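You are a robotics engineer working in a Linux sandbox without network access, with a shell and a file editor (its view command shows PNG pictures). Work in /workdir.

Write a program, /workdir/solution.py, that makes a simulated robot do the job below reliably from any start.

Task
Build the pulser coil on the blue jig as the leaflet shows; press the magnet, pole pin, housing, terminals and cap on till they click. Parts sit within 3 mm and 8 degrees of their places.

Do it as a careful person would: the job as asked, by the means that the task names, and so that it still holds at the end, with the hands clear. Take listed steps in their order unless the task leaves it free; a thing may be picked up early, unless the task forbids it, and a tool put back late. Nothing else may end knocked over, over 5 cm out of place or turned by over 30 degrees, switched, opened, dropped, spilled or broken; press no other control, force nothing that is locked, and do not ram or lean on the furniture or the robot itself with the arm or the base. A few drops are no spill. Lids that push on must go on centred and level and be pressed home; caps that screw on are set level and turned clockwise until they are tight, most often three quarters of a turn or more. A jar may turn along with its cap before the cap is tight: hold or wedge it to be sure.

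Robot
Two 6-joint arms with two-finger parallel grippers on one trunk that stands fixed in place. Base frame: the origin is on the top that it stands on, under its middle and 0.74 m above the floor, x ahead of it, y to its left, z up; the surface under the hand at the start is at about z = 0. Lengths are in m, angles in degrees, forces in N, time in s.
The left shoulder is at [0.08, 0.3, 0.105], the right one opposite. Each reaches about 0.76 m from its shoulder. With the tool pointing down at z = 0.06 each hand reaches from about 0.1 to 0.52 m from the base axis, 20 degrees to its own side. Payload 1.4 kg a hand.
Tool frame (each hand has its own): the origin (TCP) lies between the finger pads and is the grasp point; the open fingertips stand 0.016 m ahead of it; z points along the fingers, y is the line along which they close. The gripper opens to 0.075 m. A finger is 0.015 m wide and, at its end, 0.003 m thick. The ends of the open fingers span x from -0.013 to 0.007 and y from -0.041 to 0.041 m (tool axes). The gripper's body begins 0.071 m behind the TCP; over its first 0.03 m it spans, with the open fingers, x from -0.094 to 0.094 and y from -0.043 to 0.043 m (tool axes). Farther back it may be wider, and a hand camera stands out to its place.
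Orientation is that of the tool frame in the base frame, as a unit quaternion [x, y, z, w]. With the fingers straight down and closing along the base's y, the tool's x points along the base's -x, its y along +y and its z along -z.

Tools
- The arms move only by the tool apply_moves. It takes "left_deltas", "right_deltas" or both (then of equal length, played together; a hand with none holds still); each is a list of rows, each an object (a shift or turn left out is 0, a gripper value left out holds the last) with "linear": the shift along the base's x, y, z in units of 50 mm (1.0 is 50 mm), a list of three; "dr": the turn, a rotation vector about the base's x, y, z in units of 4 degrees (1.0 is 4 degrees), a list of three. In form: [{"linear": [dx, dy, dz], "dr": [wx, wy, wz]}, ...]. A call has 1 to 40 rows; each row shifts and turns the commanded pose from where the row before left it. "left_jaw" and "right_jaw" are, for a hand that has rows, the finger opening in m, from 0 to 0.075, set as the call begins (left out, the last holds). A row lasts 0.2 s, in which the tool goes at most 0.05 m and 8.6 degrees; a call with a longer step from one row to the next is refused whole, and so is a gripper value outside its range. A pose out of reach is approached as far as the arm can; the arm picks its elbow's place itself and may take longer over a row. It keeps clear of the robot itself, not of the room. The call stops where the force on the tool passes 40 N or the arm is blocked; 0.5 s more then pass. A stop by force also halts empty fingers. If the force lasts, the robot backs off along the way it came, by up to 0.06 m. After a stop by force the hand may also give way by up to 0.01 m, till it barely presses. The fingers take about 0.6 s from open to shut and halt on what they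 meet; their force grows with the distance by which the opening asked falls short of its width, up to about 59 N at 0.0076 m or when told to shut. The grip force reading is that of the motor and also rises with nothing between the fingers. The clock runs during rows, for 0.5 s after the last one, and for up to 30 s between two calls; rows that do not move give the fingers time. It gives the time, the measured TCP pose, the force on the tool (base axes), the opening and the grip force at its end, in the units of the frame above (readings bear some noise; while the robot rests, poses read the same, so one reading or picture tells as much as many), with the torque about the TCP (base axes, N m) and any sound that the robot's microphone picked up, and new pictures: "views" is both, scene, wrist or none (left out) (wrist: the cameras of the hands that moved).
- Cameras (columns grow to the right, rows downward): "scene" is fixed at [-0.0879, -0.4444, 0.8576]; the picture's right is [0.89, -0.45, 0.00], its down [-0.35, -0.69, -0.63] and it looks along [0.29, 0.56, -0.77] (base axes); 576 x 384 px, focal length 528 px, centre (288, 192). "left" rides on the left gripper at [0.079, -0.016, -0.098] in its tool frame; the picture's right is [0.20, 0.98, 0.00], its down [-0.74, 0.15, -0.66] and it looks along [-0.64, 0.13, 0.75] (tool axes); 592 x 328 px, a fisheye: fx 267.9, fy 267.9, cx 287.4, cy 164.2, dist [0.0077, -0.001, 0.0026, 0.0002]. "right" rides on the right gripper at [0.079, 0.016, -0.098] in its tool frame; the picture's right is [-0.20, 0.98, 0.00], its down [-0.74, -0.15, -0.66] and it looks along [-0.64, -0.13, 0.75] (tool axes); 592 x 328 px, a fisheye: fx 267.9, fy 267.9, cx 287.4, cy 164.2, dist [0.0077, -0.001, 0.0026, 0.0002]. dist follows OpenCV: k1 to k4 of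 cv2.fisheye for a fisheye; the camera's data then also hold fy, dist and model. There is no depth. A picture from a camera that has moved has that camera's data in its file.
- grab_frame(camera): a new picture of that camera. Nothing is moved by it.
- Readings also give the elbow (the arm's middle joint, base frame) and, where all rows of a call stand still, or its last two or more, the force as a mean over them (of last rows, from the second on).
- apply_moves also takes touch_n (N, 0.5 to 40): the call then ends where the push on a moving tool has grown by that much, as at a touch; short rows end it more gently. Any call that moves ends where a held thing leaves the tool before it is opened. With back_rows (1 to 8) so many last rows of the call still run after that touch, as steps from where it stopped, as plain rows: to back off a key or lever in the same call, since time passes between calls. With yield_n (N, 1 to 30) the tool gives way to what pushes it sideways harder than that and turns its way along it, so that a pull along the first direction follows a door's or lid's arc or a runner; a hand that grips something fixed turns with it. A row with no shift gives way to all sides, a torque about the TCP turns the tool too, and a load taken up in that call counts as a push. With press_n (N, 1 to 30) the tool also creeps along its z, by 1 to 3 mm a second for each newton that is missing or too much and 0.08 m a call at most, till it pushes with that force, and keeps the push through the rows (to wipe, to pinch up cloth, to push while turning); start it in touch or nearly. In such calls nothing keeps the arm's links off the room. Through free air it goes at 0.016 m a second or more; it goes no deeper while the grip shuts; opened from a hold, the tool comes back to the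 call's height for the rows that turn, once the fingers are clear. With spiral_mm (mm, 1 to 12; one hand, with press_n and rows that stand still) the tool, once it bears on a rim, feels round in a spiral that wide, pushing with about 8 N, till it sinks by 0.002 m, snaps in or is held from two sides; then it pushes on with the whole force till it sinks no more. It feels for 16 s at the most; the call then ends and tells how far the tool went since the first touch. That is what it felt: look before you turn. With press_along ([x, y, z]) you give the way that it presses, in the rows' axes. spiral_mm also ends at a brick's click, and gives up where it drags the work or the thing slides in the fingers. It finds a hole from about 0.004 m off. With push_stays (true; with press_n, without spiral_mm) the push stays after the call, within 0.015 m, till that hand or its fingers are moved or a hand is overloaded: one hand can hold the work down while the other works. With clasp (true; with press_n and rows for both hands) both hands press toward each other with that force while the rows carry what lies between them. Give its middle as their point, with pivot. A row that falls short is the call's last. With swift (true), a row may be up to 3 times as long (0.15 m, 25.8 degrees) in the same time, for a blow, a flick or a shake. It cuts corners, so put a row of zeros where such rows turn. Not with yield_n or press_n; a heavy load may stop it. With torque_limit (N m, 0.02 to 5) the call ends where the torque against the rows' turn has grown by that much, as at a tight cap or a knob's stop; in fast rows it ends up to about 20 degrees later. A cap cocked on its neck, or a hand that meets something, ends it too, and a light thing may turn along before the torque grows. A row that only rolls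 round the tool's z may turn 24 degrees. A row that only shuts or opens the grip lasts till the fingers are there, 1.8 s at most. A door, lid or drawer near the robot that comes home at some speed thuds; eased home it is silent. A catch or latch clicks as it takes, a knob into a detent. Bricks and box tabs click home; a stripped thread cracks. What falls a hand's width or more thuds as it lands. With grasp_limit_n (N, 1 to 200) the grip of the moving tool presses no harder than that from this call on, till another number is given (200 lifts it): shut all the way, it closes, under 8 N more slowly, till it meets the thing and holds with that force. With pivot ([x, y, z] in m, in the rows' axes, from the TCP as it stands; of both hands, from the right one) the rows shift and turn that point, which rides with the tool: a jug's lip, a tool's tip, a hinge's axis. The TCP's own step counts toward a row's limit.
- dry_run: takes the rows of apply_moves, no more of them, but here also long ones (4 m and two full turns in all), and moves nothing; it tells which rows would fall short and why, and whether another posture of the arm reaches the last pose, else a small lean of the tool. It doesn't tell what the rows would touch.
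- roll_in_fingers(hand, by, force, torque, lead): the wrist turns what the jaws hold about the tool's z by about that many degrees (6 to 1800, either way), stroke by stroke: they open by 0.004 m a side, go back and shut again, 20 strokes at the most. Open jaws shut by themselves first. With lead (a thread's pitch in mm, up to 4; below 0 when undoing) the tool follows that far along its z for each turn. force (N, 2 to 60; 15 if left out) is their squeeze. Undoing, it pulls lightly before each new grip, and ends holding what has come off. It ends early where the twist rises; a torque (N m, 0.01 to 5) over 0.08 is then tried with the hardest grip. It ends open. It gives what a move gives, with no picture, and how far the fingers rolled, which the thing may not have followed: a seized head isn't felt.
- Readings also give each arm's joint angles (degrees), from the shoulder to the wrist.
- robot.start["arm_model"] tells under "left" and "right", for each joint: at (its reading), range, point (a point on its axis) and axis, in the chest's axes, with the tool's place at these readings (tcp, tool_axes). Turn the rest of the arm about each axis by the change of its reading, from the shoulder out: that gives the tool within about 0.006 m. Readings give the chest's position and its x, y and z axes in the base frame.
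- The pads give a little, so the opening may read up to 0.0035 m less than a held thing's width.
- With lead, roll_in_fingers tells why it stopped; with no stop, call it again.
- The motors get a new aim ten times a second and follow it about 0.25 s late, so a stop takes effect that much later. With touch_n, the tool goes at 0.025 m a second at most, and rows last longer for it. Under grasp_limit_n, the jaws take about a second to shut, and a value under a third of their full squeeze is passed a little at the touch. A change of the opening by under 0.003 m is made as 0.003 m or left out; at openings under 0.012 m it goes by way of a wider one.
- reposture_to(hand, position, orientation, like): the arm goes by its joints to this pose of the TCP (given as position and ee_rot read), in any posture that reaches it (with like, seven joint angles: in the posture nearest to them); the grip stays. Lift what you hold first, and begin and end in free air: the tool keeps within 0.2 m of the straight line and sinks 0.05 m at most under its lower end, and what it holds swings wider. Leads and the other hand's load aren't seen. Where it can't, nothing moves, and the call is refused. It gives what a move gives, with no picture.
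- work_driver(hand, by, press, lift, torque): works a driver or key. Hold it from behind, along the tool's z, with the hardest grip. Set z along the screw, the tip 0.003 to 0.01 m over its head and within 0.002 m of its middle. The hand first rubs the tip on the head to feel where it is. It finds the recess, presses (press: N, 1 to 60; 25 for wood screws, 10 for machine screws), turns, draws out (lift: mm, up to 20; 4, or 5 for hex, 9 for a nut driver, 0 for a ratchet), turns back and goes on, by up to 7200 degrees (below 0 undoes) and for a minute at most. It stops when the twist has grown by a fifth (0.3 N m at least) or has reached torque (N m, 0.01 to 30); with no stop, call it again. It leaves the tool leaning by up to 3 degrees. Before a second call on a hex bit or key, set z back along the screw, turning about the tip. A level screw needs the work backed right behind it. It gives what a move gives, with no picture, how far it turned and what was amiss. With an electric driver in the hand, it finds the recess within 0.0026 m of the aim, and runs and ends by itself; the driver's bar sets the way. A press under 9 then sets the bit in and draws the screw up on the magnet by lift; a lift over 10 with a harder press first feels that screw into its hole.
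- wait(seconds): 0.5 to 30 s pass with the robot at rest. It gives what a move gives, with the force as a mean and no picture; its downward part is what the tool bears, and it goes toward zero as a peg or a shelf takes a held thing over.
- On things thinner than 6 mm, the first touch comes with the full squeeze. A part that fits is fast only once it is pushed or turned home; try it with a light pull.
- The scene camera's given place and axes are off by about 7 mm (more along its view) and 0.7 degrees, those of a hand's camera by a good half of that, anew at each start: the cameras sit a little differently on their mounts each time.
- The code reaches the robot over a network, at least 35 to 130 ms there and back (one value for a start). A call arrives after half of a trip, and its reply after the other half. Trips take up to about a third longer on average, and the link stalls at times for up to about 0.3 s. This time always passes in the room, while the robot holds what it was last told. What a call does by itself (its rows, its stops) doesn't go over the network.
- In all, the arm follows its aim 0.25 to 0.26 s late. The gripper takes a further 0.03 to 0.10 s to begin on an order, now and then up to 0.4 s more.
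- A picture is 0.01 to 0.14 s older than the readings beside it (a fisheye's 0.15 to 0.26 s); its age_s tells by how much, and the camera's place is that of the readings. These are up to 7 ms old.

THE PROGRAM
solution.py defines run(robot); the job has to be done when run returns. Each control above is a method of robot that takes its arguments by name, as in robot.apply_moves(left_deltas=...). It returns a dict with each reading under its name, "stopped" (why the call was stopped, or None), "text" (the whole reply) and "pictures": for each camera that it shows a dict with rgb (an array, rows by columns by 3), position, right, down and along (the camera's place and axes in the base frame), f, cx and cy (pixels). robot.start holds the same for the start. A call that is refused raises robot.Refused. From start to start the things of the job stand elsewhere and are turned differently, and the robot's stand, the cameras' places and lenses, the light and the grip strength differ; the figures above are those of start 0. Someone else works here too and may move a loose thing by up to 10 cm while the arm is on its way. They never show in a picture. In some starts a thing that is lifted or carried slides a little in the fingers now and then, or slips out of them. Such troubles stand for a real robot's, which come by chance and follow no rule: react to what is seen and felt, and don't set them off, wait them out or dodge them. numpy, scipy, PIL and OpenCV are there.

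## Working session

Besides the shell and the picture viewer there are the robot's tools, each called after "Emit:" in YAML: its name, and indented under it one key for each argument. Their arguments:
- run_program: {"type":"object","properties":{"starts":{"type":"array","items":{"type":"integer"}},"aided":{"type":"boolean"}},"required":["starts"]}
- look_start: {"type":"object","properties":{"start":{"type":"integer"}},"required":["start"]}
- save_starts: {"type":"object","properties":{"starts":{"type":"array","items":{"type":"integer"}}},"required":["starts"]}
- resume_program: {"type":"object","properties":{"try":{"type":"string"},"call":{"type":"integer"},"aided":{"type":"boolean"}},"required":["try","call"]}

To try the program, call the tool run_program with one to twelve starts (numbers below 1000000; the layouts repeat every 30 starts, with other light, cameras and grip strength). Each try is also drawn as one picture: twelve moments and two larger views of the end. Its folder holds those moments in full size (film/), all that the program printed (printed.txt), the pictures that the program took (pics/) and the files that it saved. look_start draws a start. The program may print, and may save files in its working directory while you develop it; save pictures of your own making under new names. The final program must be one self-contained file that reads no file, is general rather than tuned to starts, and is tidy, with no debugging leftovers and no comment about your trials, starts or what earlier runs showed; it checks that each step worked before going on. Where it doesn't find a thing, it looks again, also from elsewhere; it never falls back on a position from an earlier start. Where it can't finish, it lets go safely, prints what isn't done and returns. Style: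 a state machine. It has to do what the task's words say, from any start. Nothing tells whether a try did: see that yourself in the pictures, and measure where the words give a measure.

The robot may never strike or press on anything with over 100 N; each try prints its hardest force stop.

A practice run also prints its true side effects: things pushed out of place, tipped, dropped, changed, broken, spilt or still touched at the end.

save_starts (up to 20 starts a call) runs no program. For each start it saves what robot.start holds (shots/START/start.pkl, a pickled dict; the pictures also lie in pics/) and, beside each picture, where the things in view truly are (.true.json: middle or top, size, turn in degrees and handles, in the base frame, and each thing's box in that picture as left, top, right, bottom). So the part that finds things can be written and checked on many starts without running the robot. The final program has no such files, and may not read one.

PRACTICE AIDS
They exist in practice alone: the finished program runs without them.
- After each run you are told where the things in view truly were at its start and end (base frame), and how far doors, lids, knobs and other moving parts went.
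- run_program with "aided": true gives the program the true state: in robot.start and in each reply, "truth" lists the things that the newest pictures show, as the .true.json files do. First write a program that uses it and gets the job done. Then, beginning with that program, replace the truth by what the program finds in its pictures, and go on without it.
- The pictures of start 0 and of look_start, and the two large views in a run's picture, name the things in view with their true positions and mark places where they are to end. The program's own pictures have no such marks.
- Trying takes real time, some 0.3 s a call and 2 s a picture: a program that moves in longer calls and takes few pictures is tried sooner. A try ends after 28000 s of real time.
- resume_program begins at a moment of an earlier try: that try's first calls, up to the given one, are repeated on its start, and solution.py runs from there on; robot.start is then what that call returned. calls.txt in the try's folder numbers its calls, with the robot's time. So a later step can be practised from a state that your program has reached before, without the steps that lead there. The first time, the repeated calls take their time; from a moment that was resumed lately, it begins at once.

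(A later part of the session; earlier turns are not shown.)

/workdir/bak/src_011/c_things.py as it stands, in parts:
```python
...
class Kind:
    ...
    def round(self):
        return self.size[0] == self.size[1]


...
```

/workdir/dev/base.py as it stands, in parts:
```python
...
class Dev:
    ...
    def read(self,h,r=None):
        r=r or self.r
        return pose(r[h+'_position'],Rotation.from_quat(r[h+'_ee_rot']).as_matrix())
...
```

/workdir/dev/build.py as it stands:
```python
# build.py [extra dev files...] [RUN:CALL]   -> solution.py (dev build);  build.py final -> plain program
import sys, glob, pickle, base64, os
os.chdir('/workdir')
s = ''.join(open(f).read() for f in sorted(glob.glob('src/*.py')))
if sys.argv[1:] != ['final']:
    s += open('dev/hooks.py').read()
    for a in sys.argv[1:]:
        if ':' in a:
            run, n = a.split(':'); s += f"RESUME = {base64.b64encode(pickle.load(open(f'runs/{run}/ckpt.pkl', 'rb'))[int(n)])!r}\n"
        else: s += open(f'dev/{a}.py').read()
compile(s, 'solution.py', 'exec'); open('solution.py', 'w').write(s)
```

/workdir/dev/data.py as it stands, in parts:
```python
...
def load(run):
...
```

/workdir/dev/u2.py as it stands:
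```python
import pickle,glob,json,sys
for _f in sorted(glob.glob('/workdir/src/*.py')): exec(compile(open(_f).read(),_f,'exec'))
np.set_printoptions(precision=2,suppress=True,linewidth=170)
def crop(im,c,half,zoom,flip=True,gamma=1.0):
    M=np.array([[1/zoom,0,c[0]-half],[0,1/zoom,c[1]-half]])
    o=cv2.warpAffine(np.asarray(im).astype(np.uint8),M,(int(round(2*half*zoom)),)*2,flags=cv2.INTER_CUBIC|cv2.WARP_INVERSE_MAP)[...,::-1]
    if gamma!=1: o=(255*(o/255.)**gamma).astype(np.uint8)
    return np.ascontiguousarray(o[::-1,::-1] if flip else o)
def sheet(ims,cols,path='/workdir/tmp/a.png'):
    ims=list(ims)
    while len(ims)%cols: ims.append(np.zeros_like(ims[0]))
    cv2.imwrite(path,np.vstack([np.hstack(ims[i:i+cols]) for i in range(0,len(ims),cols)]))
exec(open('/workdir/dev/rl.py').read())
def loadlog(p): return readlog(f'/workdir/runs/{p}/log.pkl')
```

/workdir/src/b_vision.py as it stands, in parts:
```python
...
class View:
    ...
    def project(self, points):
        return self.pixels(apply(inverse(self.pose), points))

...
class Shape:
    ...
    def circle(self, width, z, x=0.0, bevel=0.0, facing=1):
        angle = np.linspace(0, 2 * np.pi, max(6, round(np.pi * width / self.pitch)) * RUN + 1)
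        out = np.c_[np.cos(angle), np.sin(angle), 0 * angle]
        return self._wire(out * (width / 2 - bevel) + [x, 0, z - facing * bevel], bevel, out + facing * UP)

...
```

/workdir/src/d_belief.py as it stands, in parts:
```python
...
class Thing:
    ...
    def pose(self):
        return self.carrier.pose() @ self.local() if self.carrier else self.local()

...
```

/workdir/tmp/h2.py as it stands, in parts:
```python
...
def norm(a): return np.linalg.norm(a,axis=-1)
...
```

Emit:
run_program:
  starts: [300,331,332,334,337,338,340,343,348,352]
  aided: true

```text
start 300: the program ran to its end; ended at 1376 s after 1006 calls; force stops 0; side effects: none; picture: runs/037_start300/film.png
truly, at the start (base frame, m): coil bracket middle [0.356, 0.044, 0.006], turned 43.0 degrees; wound bobbin middle [0.378, -0.063, 0.007], turned -23.0 degrees; round magnet middle [0.114, 0.117, 0.005], turned -72.0 degrees; pole pin middle [0.078, 0.064, 0.013], turned 85.0 degrees; coil housing middle [0.136, 0.055, 0.015], turned -18.0 degrees; green terminal middle [0.154, -0.055, 0.013], turned 174.0 degrees; red pole cap middle [0.379, 0.135, 0.006], turned 41.0 degrees; yellow plug middle [0.301, 0.332, 0.007], turned -90.0 degrees; yellow plug middle [0.301, 0.388, 0.007], turned -90.0 degrees; white plug middle [0.301, 0.452, 0.007], turned -90.0 degrees; long parts board middle [0.25, 0.18, 0.005], turned -90.0 degrees; yellow lead middle [0.185, 0.36, 0.003]; white plug middle [0.301, 0.508, 0.007], turned -90.0 degrees; white lead middle [0.185, 0.48, 0.003]; green plug middle [0.301, 0.57, 0.006], turned -90.0 degrees; coil leaflet middle [0.519, 0.01, 0.133], turned -90.0 degrees
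truly, at the end (base frame, m): coil bracket middle [0.24, 0.01, 0.022], turned 90.0 degrees; coil housing middle [0.24, 0.01, 0.038], turned -90.0 degrees; green terminal middle [0.241, 0.025, 0.059], turned -152.0 degrees; green terminal middle [0.24, -0.006, 0.059], turned 158.0 degrees; red pole cap middle [0.24, 0.01, 0.06], turned 26.0 degrees; yellow plug middle [0.301, 0.332, 0.007], turned -90.0 degrees; yellow plug middle [0.301, 0.388, 0.007], turned -90.0 degrees; yellow lead middle [0.185, 0.36, 0.003]; long parts board middle [0.25, 0.18, 0.005], turned -90.0 degrees; short parts board middle [0.144, -0.126, 0.009], turned -104.0 degrees; coil leaflet middle [0.519, 0.01, 0.133], turned -90.0 degrees
[148] @@ drop magnet from [-65.2  68.5  55.7]
magnet: dropped
[245] @@ drop pole pin from [-134.6   51.1   62.9]
pole pin: dropped
pole pin: it isn't where it was
pole pin: it doesn't click
pole pin: it doesn't click
pole pin: it doesn't click
[737] @@ drop bobbin from [ 88.1 -42.7  88.5]
bobbin: dropped
The coil is built.

start 331: the program ran to its end; ended at 1350 s after 954 calls; force stops 0; side effects: none; picture: runs/037_start331/film.png
truly, at the start (base frame, m): coil bracket middle [0.392, -0.068, 0.006], turned 28.0 degrees; wound bobbin middle [0.425, -0.141, 0.007], turned 24.0 degrees; round magnet middle [0.355, -0.006, 0.005], turned -88.0 degrees; pole pin middle [0.085, 0.052, 0.013], turned -124.0 degrees; coil housing middle [0.27, -0.379, 0.023], turned 85.0 degrees; green terminal middle [0.306, -0.008, 0.013], turned -82.0 degrees; green terminal middle [0.219, 0.011, 0.013], turned -177.0 degrees; red pole cap middle [0.348, 0.102, 0.015], turned -72.0 degrees; yellow plug middle [0.351, 0.288, 0.007], turned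 -90.0 degrees; white plug middle [0.351, 0.352, 0.007], turned -90.0 degrees; yellow plug middle [0.351, 0.232, 0.007], turned -90.0 degrees; short parts board middle [0.318, -0.294, 0.009], turned -76.0 degrees; white plug middle [0.351, 0.408, 0.007], turned -90.0 degrees; yellow lead middle [0.235, 0.26, 0.003]; green plug middle [0.351, 0.47, 0.006], turned -90.0 degrees; white lead middle [0.235, 0.38, 0.003]
truly, at the end (base frame, m): coil bracket middle [0.29, -0.09, 0.022], turned 90.0 degrees; coil housing middle [0.29, -0.09, 0.038], turned 90.0 degrees; green terminal middle [0.29, -0.106, 0.059], turned -36.0 degrees; green terminal middle [0.29, -0.075, 0.059], turned -149.0 degrees; red pole cap middle [0.29, -0.09, 0.06], turned -130.0 degrees; short parts board middle [0.318, -0.294, 0.009], turned -76.0 degrees; yellow lead middle [0.235, 0.26, 0.003]; long parts board middle [0.317, 0.105, 0.005], turned -77.0 degrees; coil leaflet middle [0.567, -0.069, 0.133], turned -88.0 degrees
[142] @@ drop magnet from [25.7 33.3 56.4]
magnet: dropped
magnet: the right arm was stopped
pole pin: it doesn't click
pole pin: it doesn't click
pole pin: it doesn't click
[744] @@ drop housing from [  18.  -197.6   88.2]
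housing: dropped
The coil is built.

start 332: the program ran to its end; ended at 804 s after 587 calls; force stops 0; side effects: none; picture: runs/037_start332/film.png
truly, at the start (base frame, m): coil bracket middle [0.432, 0.03, 0.006], turned -14.0 degrees; wound bobbin middle [0.488, 0.097, 0.007], turned 101.0 degrees; round magnet middle [0.398, 0.213, 0.005], turned -139.0 degrees; pole pin middle [0.324, 0.175, 0.022], turned 158.0 degrees; coil housing middle [0.212, -0.026, 0.015], turned -96.0 degrees; green terminal middle [0.269, -0.106, 0.013], turned 97.0 degrees; red pole cap middle [0.527, -0.313, 0.006], turned 83.0 degrees; yellow plug middle [0.401, 0.282, 0.007], turned -90.0 degrees; yellow plug middle [0.401, 0.338, 0.007], turned -90.0 degrees; white plug middle [0.401, 0.402, 0.007], turned -90.0 degrees; short parts board middle [0.34, -0.21, 0.009], turned -90.0 degrees; yellow lead middle [0.285, 0.31, 0.003]; white plug middle [0.401, 0.458, 0.007], turned -90.0 degrees; white lead middle [0.285, 0.43, 0.003]; long parts board middle [0.271, 0.118, 0.005], turned -88.0 degrees; green plug middle [0.401, 0.52, 0.006], turned -90.0 degrees
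truly, at the end (base frame, m): coil bracket middle [0.34, -0.04, 0.022], turned -90.0 degrees; wound bobbin middle [0.34, -0.04, 0.043], turned 79.0 degrees; round magnet middle [0.34, -0.04, 0.028], turned 144.0 degrees; pole pin middle [0.34, -0.04, 0.046], turned -156.0 degrees; coil housing middle [0.34, -0.04, 0.038], turned -90.0 degrees; green terminal middle [0.34, -0.055, 0.059], turned -174.0 degrees; green terminal middle [0.34, -0.024, 0.059], turned 142.0 degrees; red pole cap middle [0.34, -0.04, 0.06], turned -131.0 degrees; yellow lead middle [0.285, 0.31, 0.003]; yellow plug middle [0.401, 0.338, 0.007], turned -90.0 degrees; yellow plug middle [0.401, 0.282, 0.007], turned -90.0 degrees; short parts board middle [0.34, -0.21, 0.009], turned -90.0 degrees; long parts board middle [0.271, 0.118, 0.005], turned -88.0 degrees; wiring chart middle [0.64, 0.55, 0.18], turned -90.0 degrees; coil leaflet middle [0.621, -0.06, 0.133], turned -90.0 degrees
[138] @@ drop magnet from [ 49.2 117.   60.8]
magnet: dropped
[224] @@ drop pole pin from [ -1.7 178.9  64. ]
pole pin: dropped
[303] @@ drop bobbin from [98.3 73.7 94.8]
bobbin: dropped
[486] @@ drop terminal from [-122.6  -56.5   48.8]
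terminal: dropped
The coil is built.

start 334: the program ran to its end; ended at 1132 s after 836 calls; force stops 0; side effects: none; picture: runs/037_start334/film.png
truly, at the start (base frame, m): coil bracket middle [0.376, 0.203, 0.012], turned 65.0 degrees; wound bobbin middle [0.194, -0.068, 0.007], turned -65.0 degrees; round magnet middle [0.156, 0.218, 0.005], turned 30.0 degrees; pole pin middle [0.406, 0.007, 0.013], turned 57.0 degrees; coil housing middle [0.421, -0.19, 0.015], turned 107.0 degrees; green terminal middle [0.356, -0.049, 0.013], turned 94.0 degrees; green terminal middle [0.389, -0.261, 0.013], turned 8.0 degrees; red pole cap middle [0.403, -0.035, 0.006], turned -99.0 degrees; yellow plug middle [0.351, 0.282, 0.007], turned -90.0 degrees; yellow plug middle [0.351, 0.338, 0.007], turned -90.0 degrees; white plug middle [0.351, 0.402, 0.007], turned -90.0 degrees; short parts board middle [0.29, -0.21, 0.009], turned -90.0 degrees; yellow lead middle [0.235, 0.31, 0.003]; white plug middle [0.351, 0.458, 0.007], turned -90.0 degrees; white lead middle [0.235, 0.43, 0.003]; long parts board middle [0.267, 0.113, 0.005], turned -83.0 degrees
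truly, at the end (base frame, m): coil bracket middle [0.29, -0.04, 0.022], turned 90.0 degrees; coil housing middle [0.29, -0.04, 0.038], turned 91.0 degrees; green terminal middle [0.257, 0.02, 0.006], turned -67.0 degrees; green terminal middle [0.29, -0.024, 0.059], turned 112.0 degrees; red pole cap middle [0.403, -0.035, 0.006], turned -99.0 degrees; yellow plug middle [0.351, 0.338, 0.007], turned -90.0 degrees; yellow lead middle [0.235, 0.31, 0.003]; yellow plug middle [0.351, 0.282, 0.007], turned -90.0 degrees; white plug middle [0.351, 0.402, 0.007], turned -90.0 degrees; white lead middle [0.235, 0.43, 0.003]; white plug middle [0.351, 0.458, 0.007], turned -90.0 degrees; short parts board middle [0.29, -0.21, 0.009], turned -90.0 degrees; green plug middle [0.351, 0.52, 0.006], turned -90.0 degrees; long parts board middle [0.267, 0.113, 0.005], turned -83.0 degrees; wiring chart middle [0.59, 0.55, 0.18], turned -90.0 degrees; coil leaflet middle [0.569, -0.04, 0.133], turned -90.0 degrees
[360] @@ drop terminal from [ 9.8 13.5 91.2]
terminal: dropped
terminal: the fingers don't get hold of it
terminal: the fingers don't get down beside it
terminal: the fingers don't get down beside it
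terminal: the fingers don't get down beside it
terminal: the fingers don't get down beside it
terminal: the fingers don't get down beside it
terminal: the fingers don't get down beside it
terminal: the fingers don't get down beside it
terminal: the fingers don't get down beside it
terminal: the fingers don't get down beside it
terminal: the fingers don't get down beside it
terminal: the fingers don't get down beside it
terminal: the fingers don't get down beside it
terminal: the fingers don't get down beside it
terminal: the fingers don't get down beside it
Not done: terminal, cap

start 337: the program ran to its end; ended at 870 s after 617 calls; force stops 0; side effects: none; picture: runs/037_start337/film.png
truly, at the start (base frame, m): coil bracket middle [0.295, 0.262, 0.015], turned 164.0 degrees; wound bobbin middle [0.409, 0.015, 0.007], turned 132.0 degrees; round magnet middle [0.494, 0.199, 0.005], turned -104.0 degrees; coil housing middle [0.217, -0.145, 0.015], turned 156.0 degrees; green terminal middle [0.278, 0.199, 0.022], turned 82.0 degrees; green terminal middle [0.461, -0.247, 0.013], turned -106.0 degrees; red pole cap middle [0.455, 0.129, 0.006], turned 19.0 degrees; yellow plug middle [0.401, 0.332, 0.007], turned -90.0 degrees; yellow plug middle [0.401, 0.388, 0.007], turned -90.0 degrees; short parts board middle [0.367, -0.196, 0.009], turned -76.0 degrees; yellow lead middle [0.285, 0.36, 0.003]; long parts board middle [0.299, 0.203, 0.005], turned -82.0 degrees; white plug middle [0.401, 0.452, 0.007], turned -90.0 degrees; white plug middle [0.401, 0.508, 0.007], turned -90.0 degrees; white lead middle [0.285, 0.48, 0.003]; green plug middle [0.401, 0.57, 0.006], turned -90.0 degrees
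truly, at the end (base frame, m): coil bracket middle [0.34, 0.01, 0.022], turned -90.0 degrees; coil housing middle [0.34, 0.01, 0.038], turned 89.0 degrees; green terminal middle [0.34, 0.025, 0.059], turned 22.0 degrees; green terminal middle [0.34, -0.006, 0.059], turned -17.0 degrees; red pole cap middle [0.34, 0.01, 0.06], turned 4.0 degrees; yellow lead middle [0.285, 0.36, 0.003]; yellow plug middle [0.401, 0.332, 0.007], turned -90.0 degrees; white lead middle [0.285, 0.48, 0.003]; long parts board middle [0.299, 0.203, 0.005], turned -82.0 degrees; short parts board middle [0.367, -0.196, 0.009], turned -76.0 degrees; coil leaflet middle [0.603, -0.081, 0.133], turned -87.0 degrees; wiring chart middle [0.64, 0.6, 0.18], turned -90.0 degrees
[94] @@ drop bracket from [ 8.  51.  59.8]
bracket: dropped
[319] @@ drop housing from [ -87.1 -110.9  103. ]
housing: dropped
[464] @@ drop terminal from [ 114.8 -260.6   63.9]
terminal: dropped
The coil is built.

start 338: the program ran to its end; ended at 1254 s after 650 calls; force stops 0; side effects: none; picture: runs/037_start338/film.png
truly, at the start (base frame, m): coil bracket middle [0.469, -0.04, 0.006], turned -93.0 degrees; wound bobbin middle [0.413, -0.12, 0.007], turned -140.0 degrees; round magnet middle [0.184, 0.082, 0.005], turned -103.0 degrees; pole pin middle [0.489, 0.148, 0.013], turned -140.0 degrees; coil housing middle [0.247, -0.014, 0.015], turned -50.0 degrees; green terminal middle [0.269, -0.072, 0.013], turned 11.0 degrees; green terminal middle [0.243, -0.127, 0.022], turned -57.0 degrees; red pole cap middle [0.185, -0.042, 0.006], turned -27.0 degrees; yellow plug middle [0.401, 0.332, 0.007], turned -90.0 degrees; yellow plug middle [0.401, 0.388, 0.007], turned -90.0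 degrees; long parts board middle [0.35, 0.18, 0.005], turned -90.0 degrees; yellow lead middle [0.285, 0.36, 0.003]; white plug middle [0.401, 0.452, 0.007], turned -90.0 degrees; short parts board middle [0.258, -0.19, 0.009], turned -89.0 degrees; white plug middle [0.401, 0.508, 0.007], turned -90.0 degrees; white lead middle [0.285, 0.48, 0.003]
truly, at the end (base frame, m): coil bracket middle [0.394, -0.023, 0.006], turned -79.0 degrees; wound bobbin middle [0.413, -0.12, 0.007], turned -140.0 degrees; round magnet middle [0.184, 0.082, 0.005], turned -103.0 degrees; pole pin middle [0.489, 0.148, 0.013], turned -140.0 degrees; coil housing middle [0.247, -0.014, 0.015], turned -50.0 degrees; green terminal middle [0.269, -0.072, 0.013], turned 11.0 degrees; green terminal middle [0.243, -0.127, 0.022], turned -57.0 degrees; red pole cap middle [0.185, -0.042, 0.006], turned -27.0 degrees; yellow lead middle [0.285, 0.36, 0.003]; yellow plug middle [0.401, 0.332, 0.007], turned -90.0 degrees; white lead middle [0.285, 0.48, 0.003]; yellow plug middle [0.401, 0.388, 0.007], turned -90.0 degrees; short parts board middle [0.258, -0.19, 0.009], turned -89.0 degrees; white plug middle [0.401, 0.452, 0.007], turned -90.0 degrees; long parts board middle [0.35, 0.18, 0.005], turned -90.0 degrees; white plug middle [0.401, 0.508, 0.007], turned -90.0 degrees
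[92] @@ drop bracket from [101.1 -45.   57.3]
bracket: dropped
bracket: it isn't in sight
bracket: it isn't in sight
bracket: it isn't in sight
bracket: it isn't in sight
bracket: it isn't in sight
bracket: it isn't in sight
bracket: it isn't in sight
bracket: it isn't in sight
bracket: it isn't in sight
bracket: it isn't in sight
bracket: it isn't in sight
bracket: it isn't in sight
Not done: bracket, magnet, pole pin, bobbin, housing, terminal, terminal, cap

start 340: the program ran to its end; ended at 2195 s after 1481 calls; force stops 0; side effects: none; picture: runs/037_start340/film.png
truly, at the start (base frame, m): coil bracket middle [0.152, -0.039, 0.006], turned -129.0 degrees; wound bobbin middle [0.42, 0.022, 0.007], turned -128.0 degrees; round magnet middle [0.43, 0.107, 0.005], turned -124.0 degrees; pole pin middle [0.433, -0.165, 0.013], turned 4.0 degrees; coil housing middle [0.349, -0.119, 0.02], turned 134.0 degrees; green terminal middle [0.287, -0.294, 0.013], turned 34.0 degrees; green terminal middle [0.425, -0.021, 0.013], turned 2.0 degrees; red pole cap middle [0.413, -0.12, 0.006], turned 69.0 degrees; yellow plug middle [0.351, 0.282, 0.007], turned -90.0 degrees; yellow plug middle [0.351, 0.338, 0.007], turned -90.0 degrees; white plug middle [0.351, 0.402, 0.007], turned -90.0 degrees; short parts board middle [0.277, -0.208, 0.009], turned -90.0 degrees; yellow lead middle [0.235, 0.31, 0.003]; white plug middle [0.351, 0.458, 0.007], turned -90.0 degrees; long parts board middle [0.3, 0.13, 0.005], turned -90.0 degrees; white lead middle [0.235, 0.43, 0.003]
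truly, at the end (base frame, m): coil bracket middle [0.29, -0.04, 0.022], turned -90.0 degrees; pole pin middle [0.29, -0.04, 0.046], turned 9.0 degrees; coil housing middle [0.29, -0.04, 0.038], turned 90.0 degrees; green terminal middle [0.3, -0.048, 0.066], turned 115.0 degrees; green terminal middle [0.29, -0.025, 0.059], turned 0.0 degrees; red pole cap middle [0.413, -0.12, 0.006], turned 69.0 degrees; long parts board middle [0.3, 0.13, 0.005], turned -90.0 degrees; yellow lead middle [0.235, 0.31, 0.003]; yellow plug middle [0.351, 0.282, 0.007], turned -90.0 degrees; short parts board middle [0.277, -0.208, 0.009], turned -90.0 degrees; yellow plug middle [0.351, 0.338, 0.007], turned -90.0 degrees; white plug middle [0.351, 0.402, 0.007], turned -90.0 degrees; white lead middle [0.235, 0.43, 0.003]; white plug middle [0.351, 0.458, 0.007], turned -90.0 degrees; green plug middle [0.351, 0.52, 0.006], turned -90.0 degrees; coil leaflet middle [0.569, -0.04, 0.133], turned -90.0 degrees
[93] @@ drop bracket from [-101.9    8.1   63.6]
bracket: dropped
[172] @@ drop magnet from [140.6 146.9  56.4]
magnet: dropped
pole pin: it doesn't click
pole pin: it doesn't click
pole pin: it doesn't click
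[708] @@ drop housing from [  5.7 -10.5 100.1]
housing: dropped
housing: it doesn't sit right
housing: it isn't in sight
housing: it isn't in sight
housing: it isn't where it was
housing: it isn't in sight
housing: it isn't in sight
housing: it isn't in sight
housing: it isn't in sight
housing: it isn't in sight
[1270] @@ drop terminal from [ 7.5 -8.7 95.7]
terminal: dropped
terminal: it doesn't sit right
terminal: it isn't in sight
terminal: it isn't in sight
terminal: it isn't in sight
l)(**arguments)
  File "solution.py", line 2186, in f
    if self.n > globals().get("MOST", 920) + 180 or time.time() - self.t0 > 3300: raise RuntimeError('dev cap')
                                                                                  ^^^^^^^^^^^^^^^^^^^^^^^^^^^^^
RuntimeError: dev cap

start 343: the program ran to its end; ended at 877 s after 678 calls; force stops 0; side effects: none; picture: runs/037_start343/film.png
truly, at the start (base frame, m): coil bracket middle [0.129, 0.076, 0.015], turned 38.0 degrees; wound bobbin middle [0.185, 0.047, 0.016], turned -164.0 degrees; round magnet middle [0.454, -0.177, 0.005], turned 151.0 degrees; pole pin middle [0.387, 0.156, 0.013], turned -11.0 degrees; coil housing middle [0.447, -0.017, 0.015], turned -8.0 degrees; green terminal middle [0.22, -0.173, 0.013], turned 106.0 degrees; green terminal middle [0.428, -0.066, 0.013], turned -28.0 degrees; red pole cap middle [0.428, -0.125, 0.006], turned -72.0 degrees; yellow plug middle [0.401, 0.282, 0.007], turned -90.0 degrees; yellow plug middle [0.401, 0.338, 0.007], turned -90.0 degrees; white plug middle [0.401, 0.402, 0.007], turned -90.0 degrees; short parts board middle [0.34, -0.21, 0.009], turned -90.0 degrees; yellow lead middle [0.285, 0.31, 0.003]; white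 plug middle [0.401, 0.458, 0.007], turned -90.0 degrees; white lead middle [0.285, 0.43, 0.003]; green plug middle [0.401, 0.52, 0.006], turned -90.0 degrees
truly, at the end (base frame, m): coil bracket middle [0.34, -0.04, 0.022], turned 90.0 degrees; coil housing middle [0.34, -0.04, 0.038], turned -90.0 degrees; green terminal middle [0.34, -0.024, 0.059], turned 166.0 degrees; green terminal middle [0.34, -0.055, 0.059], turned -143.0 degrees; red pole cap middle [0.34, -0.04, 0.06], turned -18.0 degrees; yellow lead middle [0.285, 0.31, 0.003]; white lead middle [0.285, 0.43, 0.003]; yellow plug middle [0.401, 0.338, 0.007], turned -90.0 degrees; white plug middle [0.401, 0.402, 0.007], turned -90.0 degrees; yellow plug middle [0.401, 0.282, 0.007], turned -90.0 degrees; short parts board middle [0.34, -0.21, 0.009], turned -90.0 degrees; white plug middle [0.401, 0.458, 0.007], turned -90.0 degrees; green plug middle [0.401, 0.52, 0.006], turned -90.0 degrees; long parts board middle [0.225, 0.082, 0.005], turned -126.0 degrees; wiring chart middle [0.64, 0.55, 0.18], turned -90.0 degrees; coil leaflet middle [0.606, -0.084, 0.133], turned -90.0 degrees
[135] @@ drop magnet from [ 27.  -22.7  58.8]
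magnet: dropped
[221] @@ drop pole pin from [23.4 52.1 75.7]
pole pin: dropped
[469] @@ drop terminal from [ 67.2 -23.1  91.1]
terminal: dropped
terminal: it doesn't click with this end down
The coil is built.

start 348: the program ran to its end; ended at 1368 s after 735 calls; force stops 1, the hardest at 40 N; side effects: pc bracket is still touched; picture: runs/037_start348/film.png
truly, at the start (base frame, m): coil bracket middle [0.138, 0.106, 0.011], turned 153.0 degrees; wound bobbin middle [0.428, 0.196, 0.007], turned 112.0 degrees; round magnet middle [0.364, -0.08, 0.005], turned 30.0 degrees; pole pin middle [0.325, 0.113, 0.022], turned -52.0 degrees; coil housing middle [0.423, -0.135, 0.015], turned -30.0 degrees; green terminal middle [0.444, 0.113, 0.013], turned 141.0 degrees; green terminal middle [0.398, -0.266, 0.013], turned 161.0 degrees; red pole cap middle [0.36, -0.329, 0.006], turned -102.0 degrees; yellow plug middle [0.351, 0.282, 0.007], turned -90.0 degrees; yellow plug middle [0.351, 0.338, 0.007], turned -90.0 degrees; white plug middle [0.351, 0.402, 0.007], turned -90.0 degrees; short parts board middle [0.29, -0.21, 0.009], turned -90.0 degrees; yellow lead middle [0.235, 0.31, 0.003]; white plug middle [0.351, 0.458, 0.007], turned -90.0 degrees; white lead middle [0.235, 0.43, 0.003]; long parts board middle [0.27, 0.121, 0.005], turned -61.0 degrees
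truly, at the end (base frame, m): coil bracket middle [0.288, -0.34, 0.127], turned 22.0 degrees; wound bobbin middle [0.428, 0.196, 0.007], turned 112.0 degrees; round magnet middle [0.316, -0.051, 0.021], turned 38.0 degrees; pole pin middle [0.325, 0.113, 0.022], turned -52.0 degrees; coil housing middle [0.423, -0.135, 0.015], turned -30.0 degrees; green terminal middle [0.444, 0.113, 0.013], turned 141.0 degrees; green terminal middle [0.398, -0.266, 0.013], turned 161.0 degrees; red pole cap middle [0.36, -0.329, 0.006], turned -102.0 degrees; yellow lead middle [0.235, 0.31, 0.003]; yellow plug middle [0.351, 0.338, 0.007], turned -90.0 degrees; white plug middle [0.351, 0.402, 0.007], turned -90.0 degrees; white lead middle [0.235, 0.43, 0.003]; yellow plug middle [0.351, 0.282, 0.007], turned -90.0 degrees; white plug middle [0.351, 0.458, 0.007], turned -90.0 degrees; short parts board middle [0.29, -0.21, 0.009], turned -90.0 degrees; green plug middle [0.351, 0.52, 0.006], turned -90.0 degrees
[92] @@ drop bracket from [-151.6  147.    59.1]
bracket: dropped
[175] @@ drop magnet from [ 24.9 -10.9  55.9]
magnet: dropped
magnet: the right arm was stopped
magnet: it isn't in sight
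magnet: it isn't in sight
magnet: it isn't in sight
magnet: it isn't in sight
magnet: it isn't in sight
magnet: it isn't in sight
magnet: it isn't in sight
magnet: it isn't in sight
magnet: it isn't in sight
magnet: it isn't in sight
magnet: it isn't in sight
Not done: magnet, pole pin, bobbin, housing, terminal, terminal, cap

start 352: the program ran to its end; ended at 1249 s after 1209 calls; force stops 0; side effects: none; picture: runs/037_start352/film.png
truly, at the start (base frame, m): coil bracket middle [0.403, -0.084, 0.006], turned 95.0 degrees; wound bobbin middle [0.151, 0.193, 0.007], turned -13.0 degrees; round magnet middle [0.439, 0.048, 0.005], turned 6.0 degrees; pole pin middle [0.387, 0.115, 0.022], turned -32.0 degrees; coil housing middle [0.404, 0.007, 0.015], turned -178.0 degrees; green terminal middle [0.183, 0.038, 0.013], turned -131.0 degrees; green terminal middle [0.275, 0.043, 0.013], turned -25.0 degrees; red pole cap middle [0.15, -0.137, 0.006], turned -49.0 degrees; yellow plug middle [0.351, 0.282, 0.007], turned -90.0 degrees; yellow plug middle [0.351, 0.338, 0.007], turned -90.0 degrees; white plug middle [0.351, 0.402, 0.007], turned -90.0 degrees; short parts board middle [0.29, -0.21, 0.009], turned -90.0 degrees; yellow lead middle [0.235, 0.31, 0.003]; white plug middle [0.351, 0.458, 0.007], turned -90.0 degrees; long parts board middle [0.294, 0.14, 0.005], turned -92.0 degrees; white lead middle [0.235, 0.43, 0.003]
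truly, at the end (base frame, m): coil bracket middle [0.29, -0.04, 0.022], turned 90.0 degrees; wound bobbin middle [0.075, 0.203, 0.007], turned 18.0 degrees; round magnet middle [0.29, -0.04, 0.028], turned 20.0 degrees; pole pin middle [0.29, -0.04, 0.046], turned -62.0 degrees; coil housing middle [0.404, 0.007, 0.015], turned -178.0 degrees; green terminal middle [0.183, 0.038, 0.013], turned -131.0 degrees; green terminal middle [0.275, 0.043, 0.013], turned -25.0 degrees; red pole cap middle [0.15, -0.137, 0.006], turned -49.0 degrees; yellow plug middle [0.351, 0.338, 0.007], turned -90.0 degrees; yellow lead middle [0.235, 0.31, 0.003]; white plug middle [0.351, 0.402, 0.007], turned -90.0 degrees; white lead middle [0.235, 0.43, 0.003]; short parts board middle [0.29, -0.21, 0.009], turned -90.0 degrees; long parts board middle [0.294, 0.141, 0.005], turned -92.0 degrees; wiring chart middle [0.59, 0.55, 0.18], turned -90.0 degrees; coil leaflet middle [0.569, -0.04, 0.133], turned -90.0 degrees
[92] @@ drop bracket from [112.  -43.4  58.5]
bracket: dropped
bobbin: it isn't in sight
bobbin: it isn't in sight
bobbin: it isn't in sight
bobbin: it isn't in sight
bobbin: something holds the left arm back
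bobbin: it isn't in sight
bobbin: it isn't in sight
bobbin: it isn't in sight
bobbin: it isn't in sight
bobbin: it isn't in sight
bobbin: it isn't in sight
bobbin: it isn't in sight
bobbin: it isn't in sight
Not done: bobbin, housing, terminal, terminal, cap
```

```bash
cd /workdir; cat dev/q dev/zoom; grep -n "== " runs/037_start352/dbg.txt | awk '{print $1,$3,$4}' | sed -n 24,60p | tr '\n' ' '
```

```text
#!/bin/bash
# dev/q RUN a b [exclude]: compact log
/workdir/dev/r $1 $2 $3 "${4:-xxx}" 300 | sed -E 's/ (ok|NO) sc ([0-9.]+) su ([0-9]+) \[[^]]*\]/ \1 \2/; s/ tilt / t/; s/(off \[[^ ]+ [^ ]+ [^ ]+) [^]]*\] F \[[^ ]+ [^ ]+ ([^]]*)\]/\1] F\2/; s/ w [0-9.]+//; s/ [lr] see / /; s/\. / /g; s/\.\]/]/g' | cut -c1-170
#!/usr/bin/env python3
# dev/zoom RUN "true name" n1,n2.. : crops around the true thing -> tmp/o.png
exec(open('/workdir/dev/data.py').read()); V,J=load(sys.argv[1]); T=[]
for n in map(int,sys.argv[3].split(',')):
    v=[v for v in V if v.n<=n][-1]; im=np.pad(v.rgb,((80,80),(80,80),(0,0)))
    for t in v.truth:
        if sys.argv[2] in t['name']:
            x,y=(v.project(t['centre'])+80).astype(int); h=min(78,int(max(t['size'])*268/norm(t['centre']-v.pose[:3,3])*.8)+6)
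            o=cv2.resize(np.uint8(255*(im[y-h:y+h,x-h:x+h][::-1,::-1,::-1]/255.)**.8),(170,170),interpolation=cv2.INTER_CUBIC); cv2.putText(o,f"{v.n} t{t['tilt']}",(3,13),0,.45,(255,255,255),1); T.append(o)
w=min(len(T),8)
while len(T)%w: T.append(0*T[0])
cv2.imwrite('/workdir/tmp/o.png',np.vstack([np.hstack(T[i:i+w]) for i in range(0,len(T),w)]))
121:[216] CARRY pole 130:[224] INSERT pole 135:[229] PRESS pole 140:[232] RELEASE pole 141:[234] CHECK pole 145:[235] INSPECT bobbin 160:[256] INSPECT bobbin 162:[256] RECOVER bobbin 163:[257] INSPECT bobbin 177:[278] INSPECT bobbin 179:[278] RECOVER bobbin 180:[279] SURVEY bobbin 198:[317] INSPECT bobbin 200:[317] RECOVER bobbin 201:[317] SURVEY bobbin 220:[357] INSPECT bobbin 283:[429] INSPECT bobbin 285:[429] RECOVER bobbin 286:[429] SURVEY bobbin 304:[467] INSPECT bobbin 369:[538] RECOVER bobbin 370:[538] INSPECT bobbin 432:[607] INSPECT bobbin 434:[607] RECOVER bobbin 435:[607] SURVEY bobbin 454:[646] INSPECT bobbin 499:[700] INSPECT bobbin 501:[700] RECOVER bobbin 502:[700] SURVEY bobbin 521:[738] INSPECT bobbin 582:[804] INSPECT bobbin 584:[804] RECOVER bobbin 585:[804] SURVEY bobbin 603:[842] INSPECT bobbin 605:[842] RECOVER bobbin 606:[842] SURVEY bobbin 624:[882] INSPECT bobbin 
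```

View /workdir/runs/037_start352/film.png

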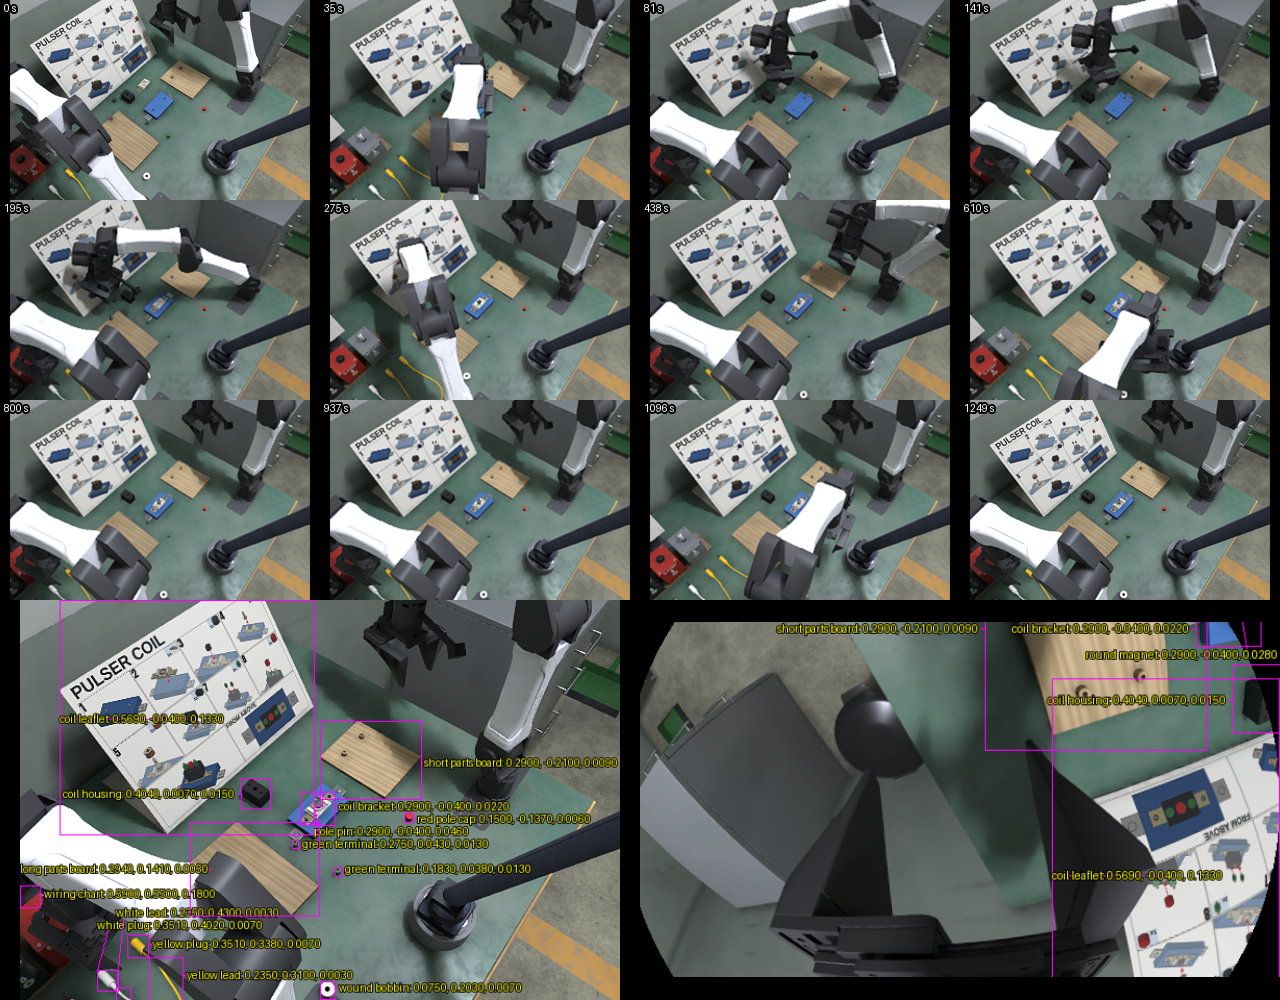

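```bash
cd /workdir && dev/q 037_start352 235 320 | grep -v "jig" | head -50; python3 - <<'EOF'
exec(open('/workdir/dev/data.py').read())
V,J=load('037_start352'); o=[]; last=None
for v in V:
    t=[t for t in v.truth if 'bobbin' in t['name']]
    if t and 225<v.n<320:
        c=v.project(t[0]['centre']); d=norm(t[0]['centre']-v.pose[:3,3])
        if last is None or norm(last-t[0]['centre'])>.002: print(v.n,t[0]['centre']*1e3,t[0]['tilt'])
        last=t[0]['centre']
        im=np.ascontiguousarray(v.rgb[...,::-1]); cv2.circle(im,tuple(np.int32(c)),22,(0,255,255)); cv2.putText(im,f'{v.n} {v.hand} {d:.2f}',(60,20),0,.6,(0,255,255),2); o.append((d,cv2.resize(im,(400,222))))
sheet([i for d,i in sorted(o,key=first)[:8]],4)
EOF
```

```text
[235] bracket ok 0.66 at [-0.9 0.3 22.1] t0.2 true [0 0 22] 0
[235] pole pin ok 0.45 at [-1 0.4 46.5] t0.0 true [0 0 46] 0
[235] == INSPECT bobbin
[238] ## dry_run right hand would fall short: row 22, 23, 26 (row 22: the arm would meet the robot's body; short by 0.004 m and 0.0 degre
[239] ## dry_run right hand would fall short: row 23, 24, 27 (row 23: the arm would meet the robot's body; short by 0.004 m and 0.0 degre
[240] ## dry_run right hand would fall short: row 17, 21, 22 (row 17: the arm would meet the other arm; short by 0.015 m and 2.0 degrees;
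[241] ## dry_run right hand would fall short: row 25 (row 25: the arm would meet the other arm; short by 0.005 m and 0.0 degrees; another
[242] ## dry_run right hand would fall short: row 26 (row 26: the arm would meet the other arm; short by 0.005 m and 0.0 degrees; another
[243] ## dry_run right hand would fall short: row 35 (row 35: the arm would meet the other arm; short by 0.006 m and 0.0 degrees; another
[244] ## dry_run right hand would fall short: row 26 (row 26: the arm would meet the other arm; short by 0.007 m and 0.0 degrees; another
[245] ## dry_run right hand would fall short: row 28 (row 28: the arm would meet the other arm; short by 0.006 m and 0.0 degrees; another
[249] ## dry_run right hand would fall short: row 7, 8, 9, 10, 12 (row 7: the arm would meet the other arm; short by 0.002 m and 7.0 degr
[250] ## dry_run right hand would fall short: row 14, 15, 17 (row 14: the arm would meet the other arm; short by 0.016 m and 2.0 degrees;
[251] ## dry_run right hand would fall short: row 31, 32, 34 (row 31: the arm would meet the other arm; short by 0.016 m and 0.0 degrees;
[256] lead bobbin -0.06 [-147 231 7] t0
[256] == INSPECT bobbin
[256] !!! setback it isn't in sight
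[256] == RECOVER bobbin
[257] == INSPECT bobbin
[260] ## dry_run right hand would fall short: row 22, 23, 25, 26 (row 22: the arm would meet the robot's body; short by 0.006 m and 1.0 d
[261] ## dry_run right hand would fall short: row 23, 26, 27 (row 23: the arm would meet the robot's body; short by 0.007 m and 1.0 degre
[262] ## dry_run right hand would fall short: row 31, 32, 34 (row 31: the arm would meet the robot's body; short by 0.014 m and 0.0 degre
[266] ## dry_run right hand would fall short: row 4, 5, 6, 7, 8, 9, 10, 11, 12, 13, 14, 16 (row 4: the arm would meet the other arm; shor
[267] ## dry_run right hand would fall short: row 19, 20, 22 (row 19: the arm would meet the robot's body; short by 0.004 m and 1.0 degre
[268] ## dry_run right hand would fall short: row 7, 9, 10 (row 7: the arm would meet the other arm; short by 0.006 m and 0.0 degrees; an
[269] ## dry_run right hand would fall short: row 15, 16 (row 15: the arm would meet the other arm; short by 0.005 m and 0.0 degrees; ano
[270] ## dry_run right hand would fall short: row 27, 30, 31 (row 27: the arm would meet the other arm; short by 0.006 m and 0.0 degrees;
[271] ## dry_run right hand would fall short: row 5, 6, 8 (row 5: the arm would meet the other arm; short by 0.002 m and 6.0 degrees; no 
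[272] ## dry_run right hand would fall short: row 11, 12, 14 (row 11: the arm would meet the other arm; short by 0.018 m and 2.0 degrees;
[273] ## dry_run right hand would fall short: row 25, 28 (row 25: the arm would meet the other arm; short by 0.009 m and 0.0 degrees; no 
[278] == INSPECT bobbin
[278] !!! setback it isn't in sight
[278] == RECOVER bobbin
[279] == SURVEY bobbin
[317] boards 2 rig [108 316 213 716]
[317] lead cap 0.49 [-140 -98 6] t0
[317] lead terminal 0.31 [-16 83 12] t0
[317] lead terminal 0.32 [-108 79 12] t0
[317] lead housing 0.39 [115 49 15] t0
[317] == INSPECT bobbin
[317] !!! setback it isn't in sight
[317] == RECOVER bobbin
[317] == SURVEY bobbin
229 [142.44 194.14   7.  ] 0
256 [ 66.44 204.14   7.  ] 0
```

View /workdir/tmp/a.png

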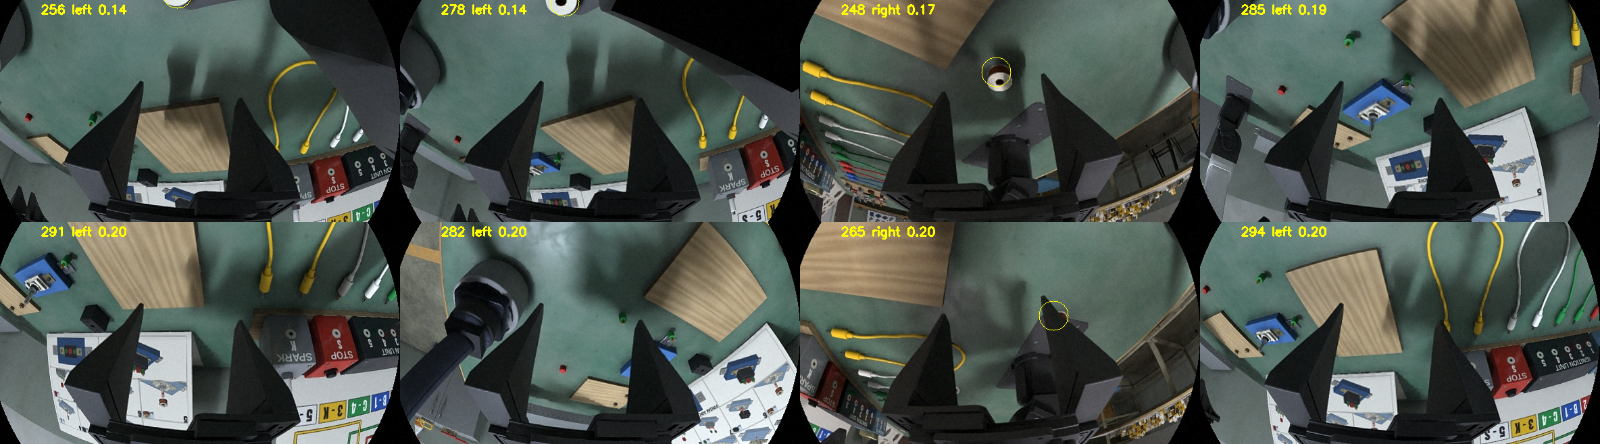

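```bash
cd /workdir && sed -n 99,164p src/a_geometry.py; python3 - <<'EOF'
# all moves by "someone" seen so far: parts whose position jumped while not handled
exec(open('/workdir/dev/u2.py').read())
import os
for d in sorted(glob.glob('/workdir/runs/0[123]*')):
    r=d.split('/')[-1]
    if r<'014' or r[:3]=='036' or not os.path.exists(d+'/log.pkl'): continue
    try: L=loadlog(r)
    except Exception: continue
    last={}; 
    for i,e in enumerate(L):
        for t in e[2].get('truth') or []:
            if t['name'] in ('coil bracket','round magnet','pole pin','wound bobbin','coil housing','red pole cap'):
                c=np.array(t['centre']); 
                if t['name'] not in last: last[t['name']]=(i,c,t['tilt'])
                elif last[t['name']] and norm(c-last[t['name']][1])>.004:
                    i0,c0,t0=last[t['name']]
                    if norm(c-c0)>.03 and not any(x[1].get('left_jaw',1)==0 or x[1].get('right_jaw',1)==0 for x in L[i0:i]): print(r,t['name'][-7:],i0,i,(c0*1e3).round(),(c*1e3).round(),t['tilt'],end=' | ')
                    last[t['name']]=None
                elif last[t['name']]: last[t['name']]=(i,c,t['tilt'])
EOF
```

```text
def hand_pose(position, heading, lean=0.0):
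    """Fingers down, the camera facing along heading, the fingertips leaning that way by lean."""
    return pose(position, turn(UP * heading) @ turn(ACROSS * (np.pi - lean)))


def spread(shift_mm, turn_deg):
    """Standard deviations of a pose; each argument is one number or three."""
    return np.r_[np.broadcast_to(shift_mm, 3) * MM, np.broadcast_to(turn_deg, 3) * DEG]


class Chain:
    """The kinematics of one arm."""

    MOVING = [0, 1, 3, 4, 5, 6]

    def __init__(self, model, chest):
        at, limits, points, axes = (np.array(model[key], float)[self.MOVING]
                                    for key in ("at", "range", "point", "axis"))
        self.rest, self.limits = at * DEG, limits * DEG
        self.points, self.axes = points + chest, unit(axes)
        self.foot = self.points[0] * [1, 1, 0]
        self.tool = pose(np.add(model["tcp"], chest),
                         turn(turn_vector(np.transpose(model["tool_axes"]))))

    def links(self, joints):
        frames = [np.eye(4)]
        for point, axis, angle in zip(self.points, self.axes, joints - self.rest):
            rotation = turn(axis * angle)
            frames.append(frames[-1] @ pose(point - rotation @ point, rotation))
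        return np.array(frames[1:])

    def forward(self, joints):
        return self.links(joints)[-1] @ self.tool

    def motion(self, joints):
        """The tool's pose and, a row for each joint, how that joint shifts and turns it."""
        frames = self.links(joints)
        tool = frames[-1] @ self.tool
        axes = np.einsum("nij,nj->ni", frames[:, :3, :3], self.axes)
        points = np.einsum("nij,nj->ni", frames[:, :3, :3], self.points) + frames[:, :3, 3]
        return tool, np.hstack([np.cross(axes, tool[:3, 3] - points), axes])

    def solve(self, goal, seed=None):
        """Joint angles for a tool pose, regardless of the joints' ranges; None if out of reach."""
        if seed is None:
            out = bearing(goal[:3, 3] - self.foot)
            roll = wrapped(bearing(goal[:3, 1]) - out - np.pi / 2)
            seed = [out * np.sign(self.axes[0, 2]), *self.rest[1:5], roll * np.sign(self.axes[5, 2])]
        joints = np.array(seed, float)
        for _ in range(16):
            tool, rates = self.motion(joints)
            error = gap(tool, goal)
            if np.abs(error).max() < 1e-6:
                return joints
            step = np.linalg.solve(rates @ rates.T + 1e-6 * np.eye(6), rates @ error)
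            joints += step * min(1, 0.5 / np.abs(step).max())
        return None

    def room(self, joints):
        """How far the joints are from their nearest end; below zero if beyond it."""
        if joints is None:
            return -1.0
        return min((joints - self.limits[:, 0]).min(), (self.limits[:, 1] - joints).min(),
                   (joints[2] - 25 * DEG) / 3)


014_start34  magnet 39 40 [156. 218.   5.] [ 79. 221.   5.] 0 | 014_start45 ole cap 62 63 [298.  92.   6.] [308.   3.   6.] 0 | 015_start14 bracket 64 65 [ 387. -137.    6.] [ 439. -155.    6.] 0 | 015_start5 bracket 65 66 [465. 106.   6.] [557.  96.   6.] 0 | 015_start6 ole cap 780 781 [243.   7.   6.] [216.  26.   6.] 0 | 018_start66  bobbin 201 202 [433. -16.   7.] [475. -64.   7.] 0 | 018_start75 housing 99 100 [354.  96.  20.] [315.  41.  15.] 0 | 018_start85 housing 431 432 [319. 146.  24.] [281. 132.  24.] 0 | 019_start91 bracket 67 68 [392. -68.   6.] [374. -93.   6.] 0 | 022_start123  magnet 109 110 [407.  37.   5.] [396. -59.   5.] 0 | 022_start130 ole cap 174 175 [ 413. -120.    6.] [437. -71.   6.] 0 | 022_start133  magnet 108 109 [ 454. -177.    5.] [ 457. -230.    5.] 0 | 023_start134 bracket 67 68 [ 387. -137.    6.] [ 440. -185.    6.] 0 | 023_start149 housing 67 68 [ 195. -126.   15.] [179. -66.  15.] 0 | 023_start178 housing 400 401 [ 419. -214.   15.] [ 413. -277.   15.] 0 | 026_start125 ole pin 1 2 [342. -94.  53.] [175. -18.  20.] 6 | 027_start125 ole pin 1 2 [342. -94.  53.] [175. -20.  21.] 5 | 028_start185 housing 691 692 [ 450. -181.   15.] [ 411. -134.   15.] 90 | 028_start186 bracket 69 70 [273. 149.  15.] [355. 202.  15.] 0 | 028_start194 ole pin 38 39 [351. 172.  22.] [281. 196.  22.] 0 | 028_start195 housing 109 110 [354.  96.  20.] [350.  10.  15.] 0 | 030_start181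  magnet 114 115 [355.  -6.   5.] [386. -71.   5.] 0 | 030_start207 housing 265 266 [249. -40.  15.] [196. -41.  15.] 0 | 032_start240 bracket 69 70 [356.  44.   6.] [344. -18.   6.] 0 | 032_start243 bracket 67 68 [449. -41.   6.] [478.  11.   6.] 0 | 032_start253  magnet 115 116 [ 454. -177.    5.] [ 465. -241.    5.] 0 | 032_start265 housing 35 36 [319. 146.  24.] [284. 195.  24.] 0 | 033_start245 ole pin 168 169 [436. 198.  13.] [484. 168.  13.] 0 | 033_start254  bobbin 199 200 [177.  64.   7.] [185. 146.   7.] 0 | 033_start258 housing 253 254 [ 423. -135.   15.] [380. -48.  15.] 0 | 034_start262 bracket 67 68 [403. -84.   6.] [ 444. -130.    6.] 0 | 034_start263 ole pin 119 120 [ 208. -113.   13.] [130. -84.  13.] 0 | 034_start285 housing 35 36 [354.  96.  20.] [336.  46.  20.] 10 | 037_start331 bracket 67 68 [392. -68.   6.] [391. -16.   6.] 0 | 037_start352  bobbin 254 255 [151. 193.   7.] [ 75. 203.   7.] 0 | 
```

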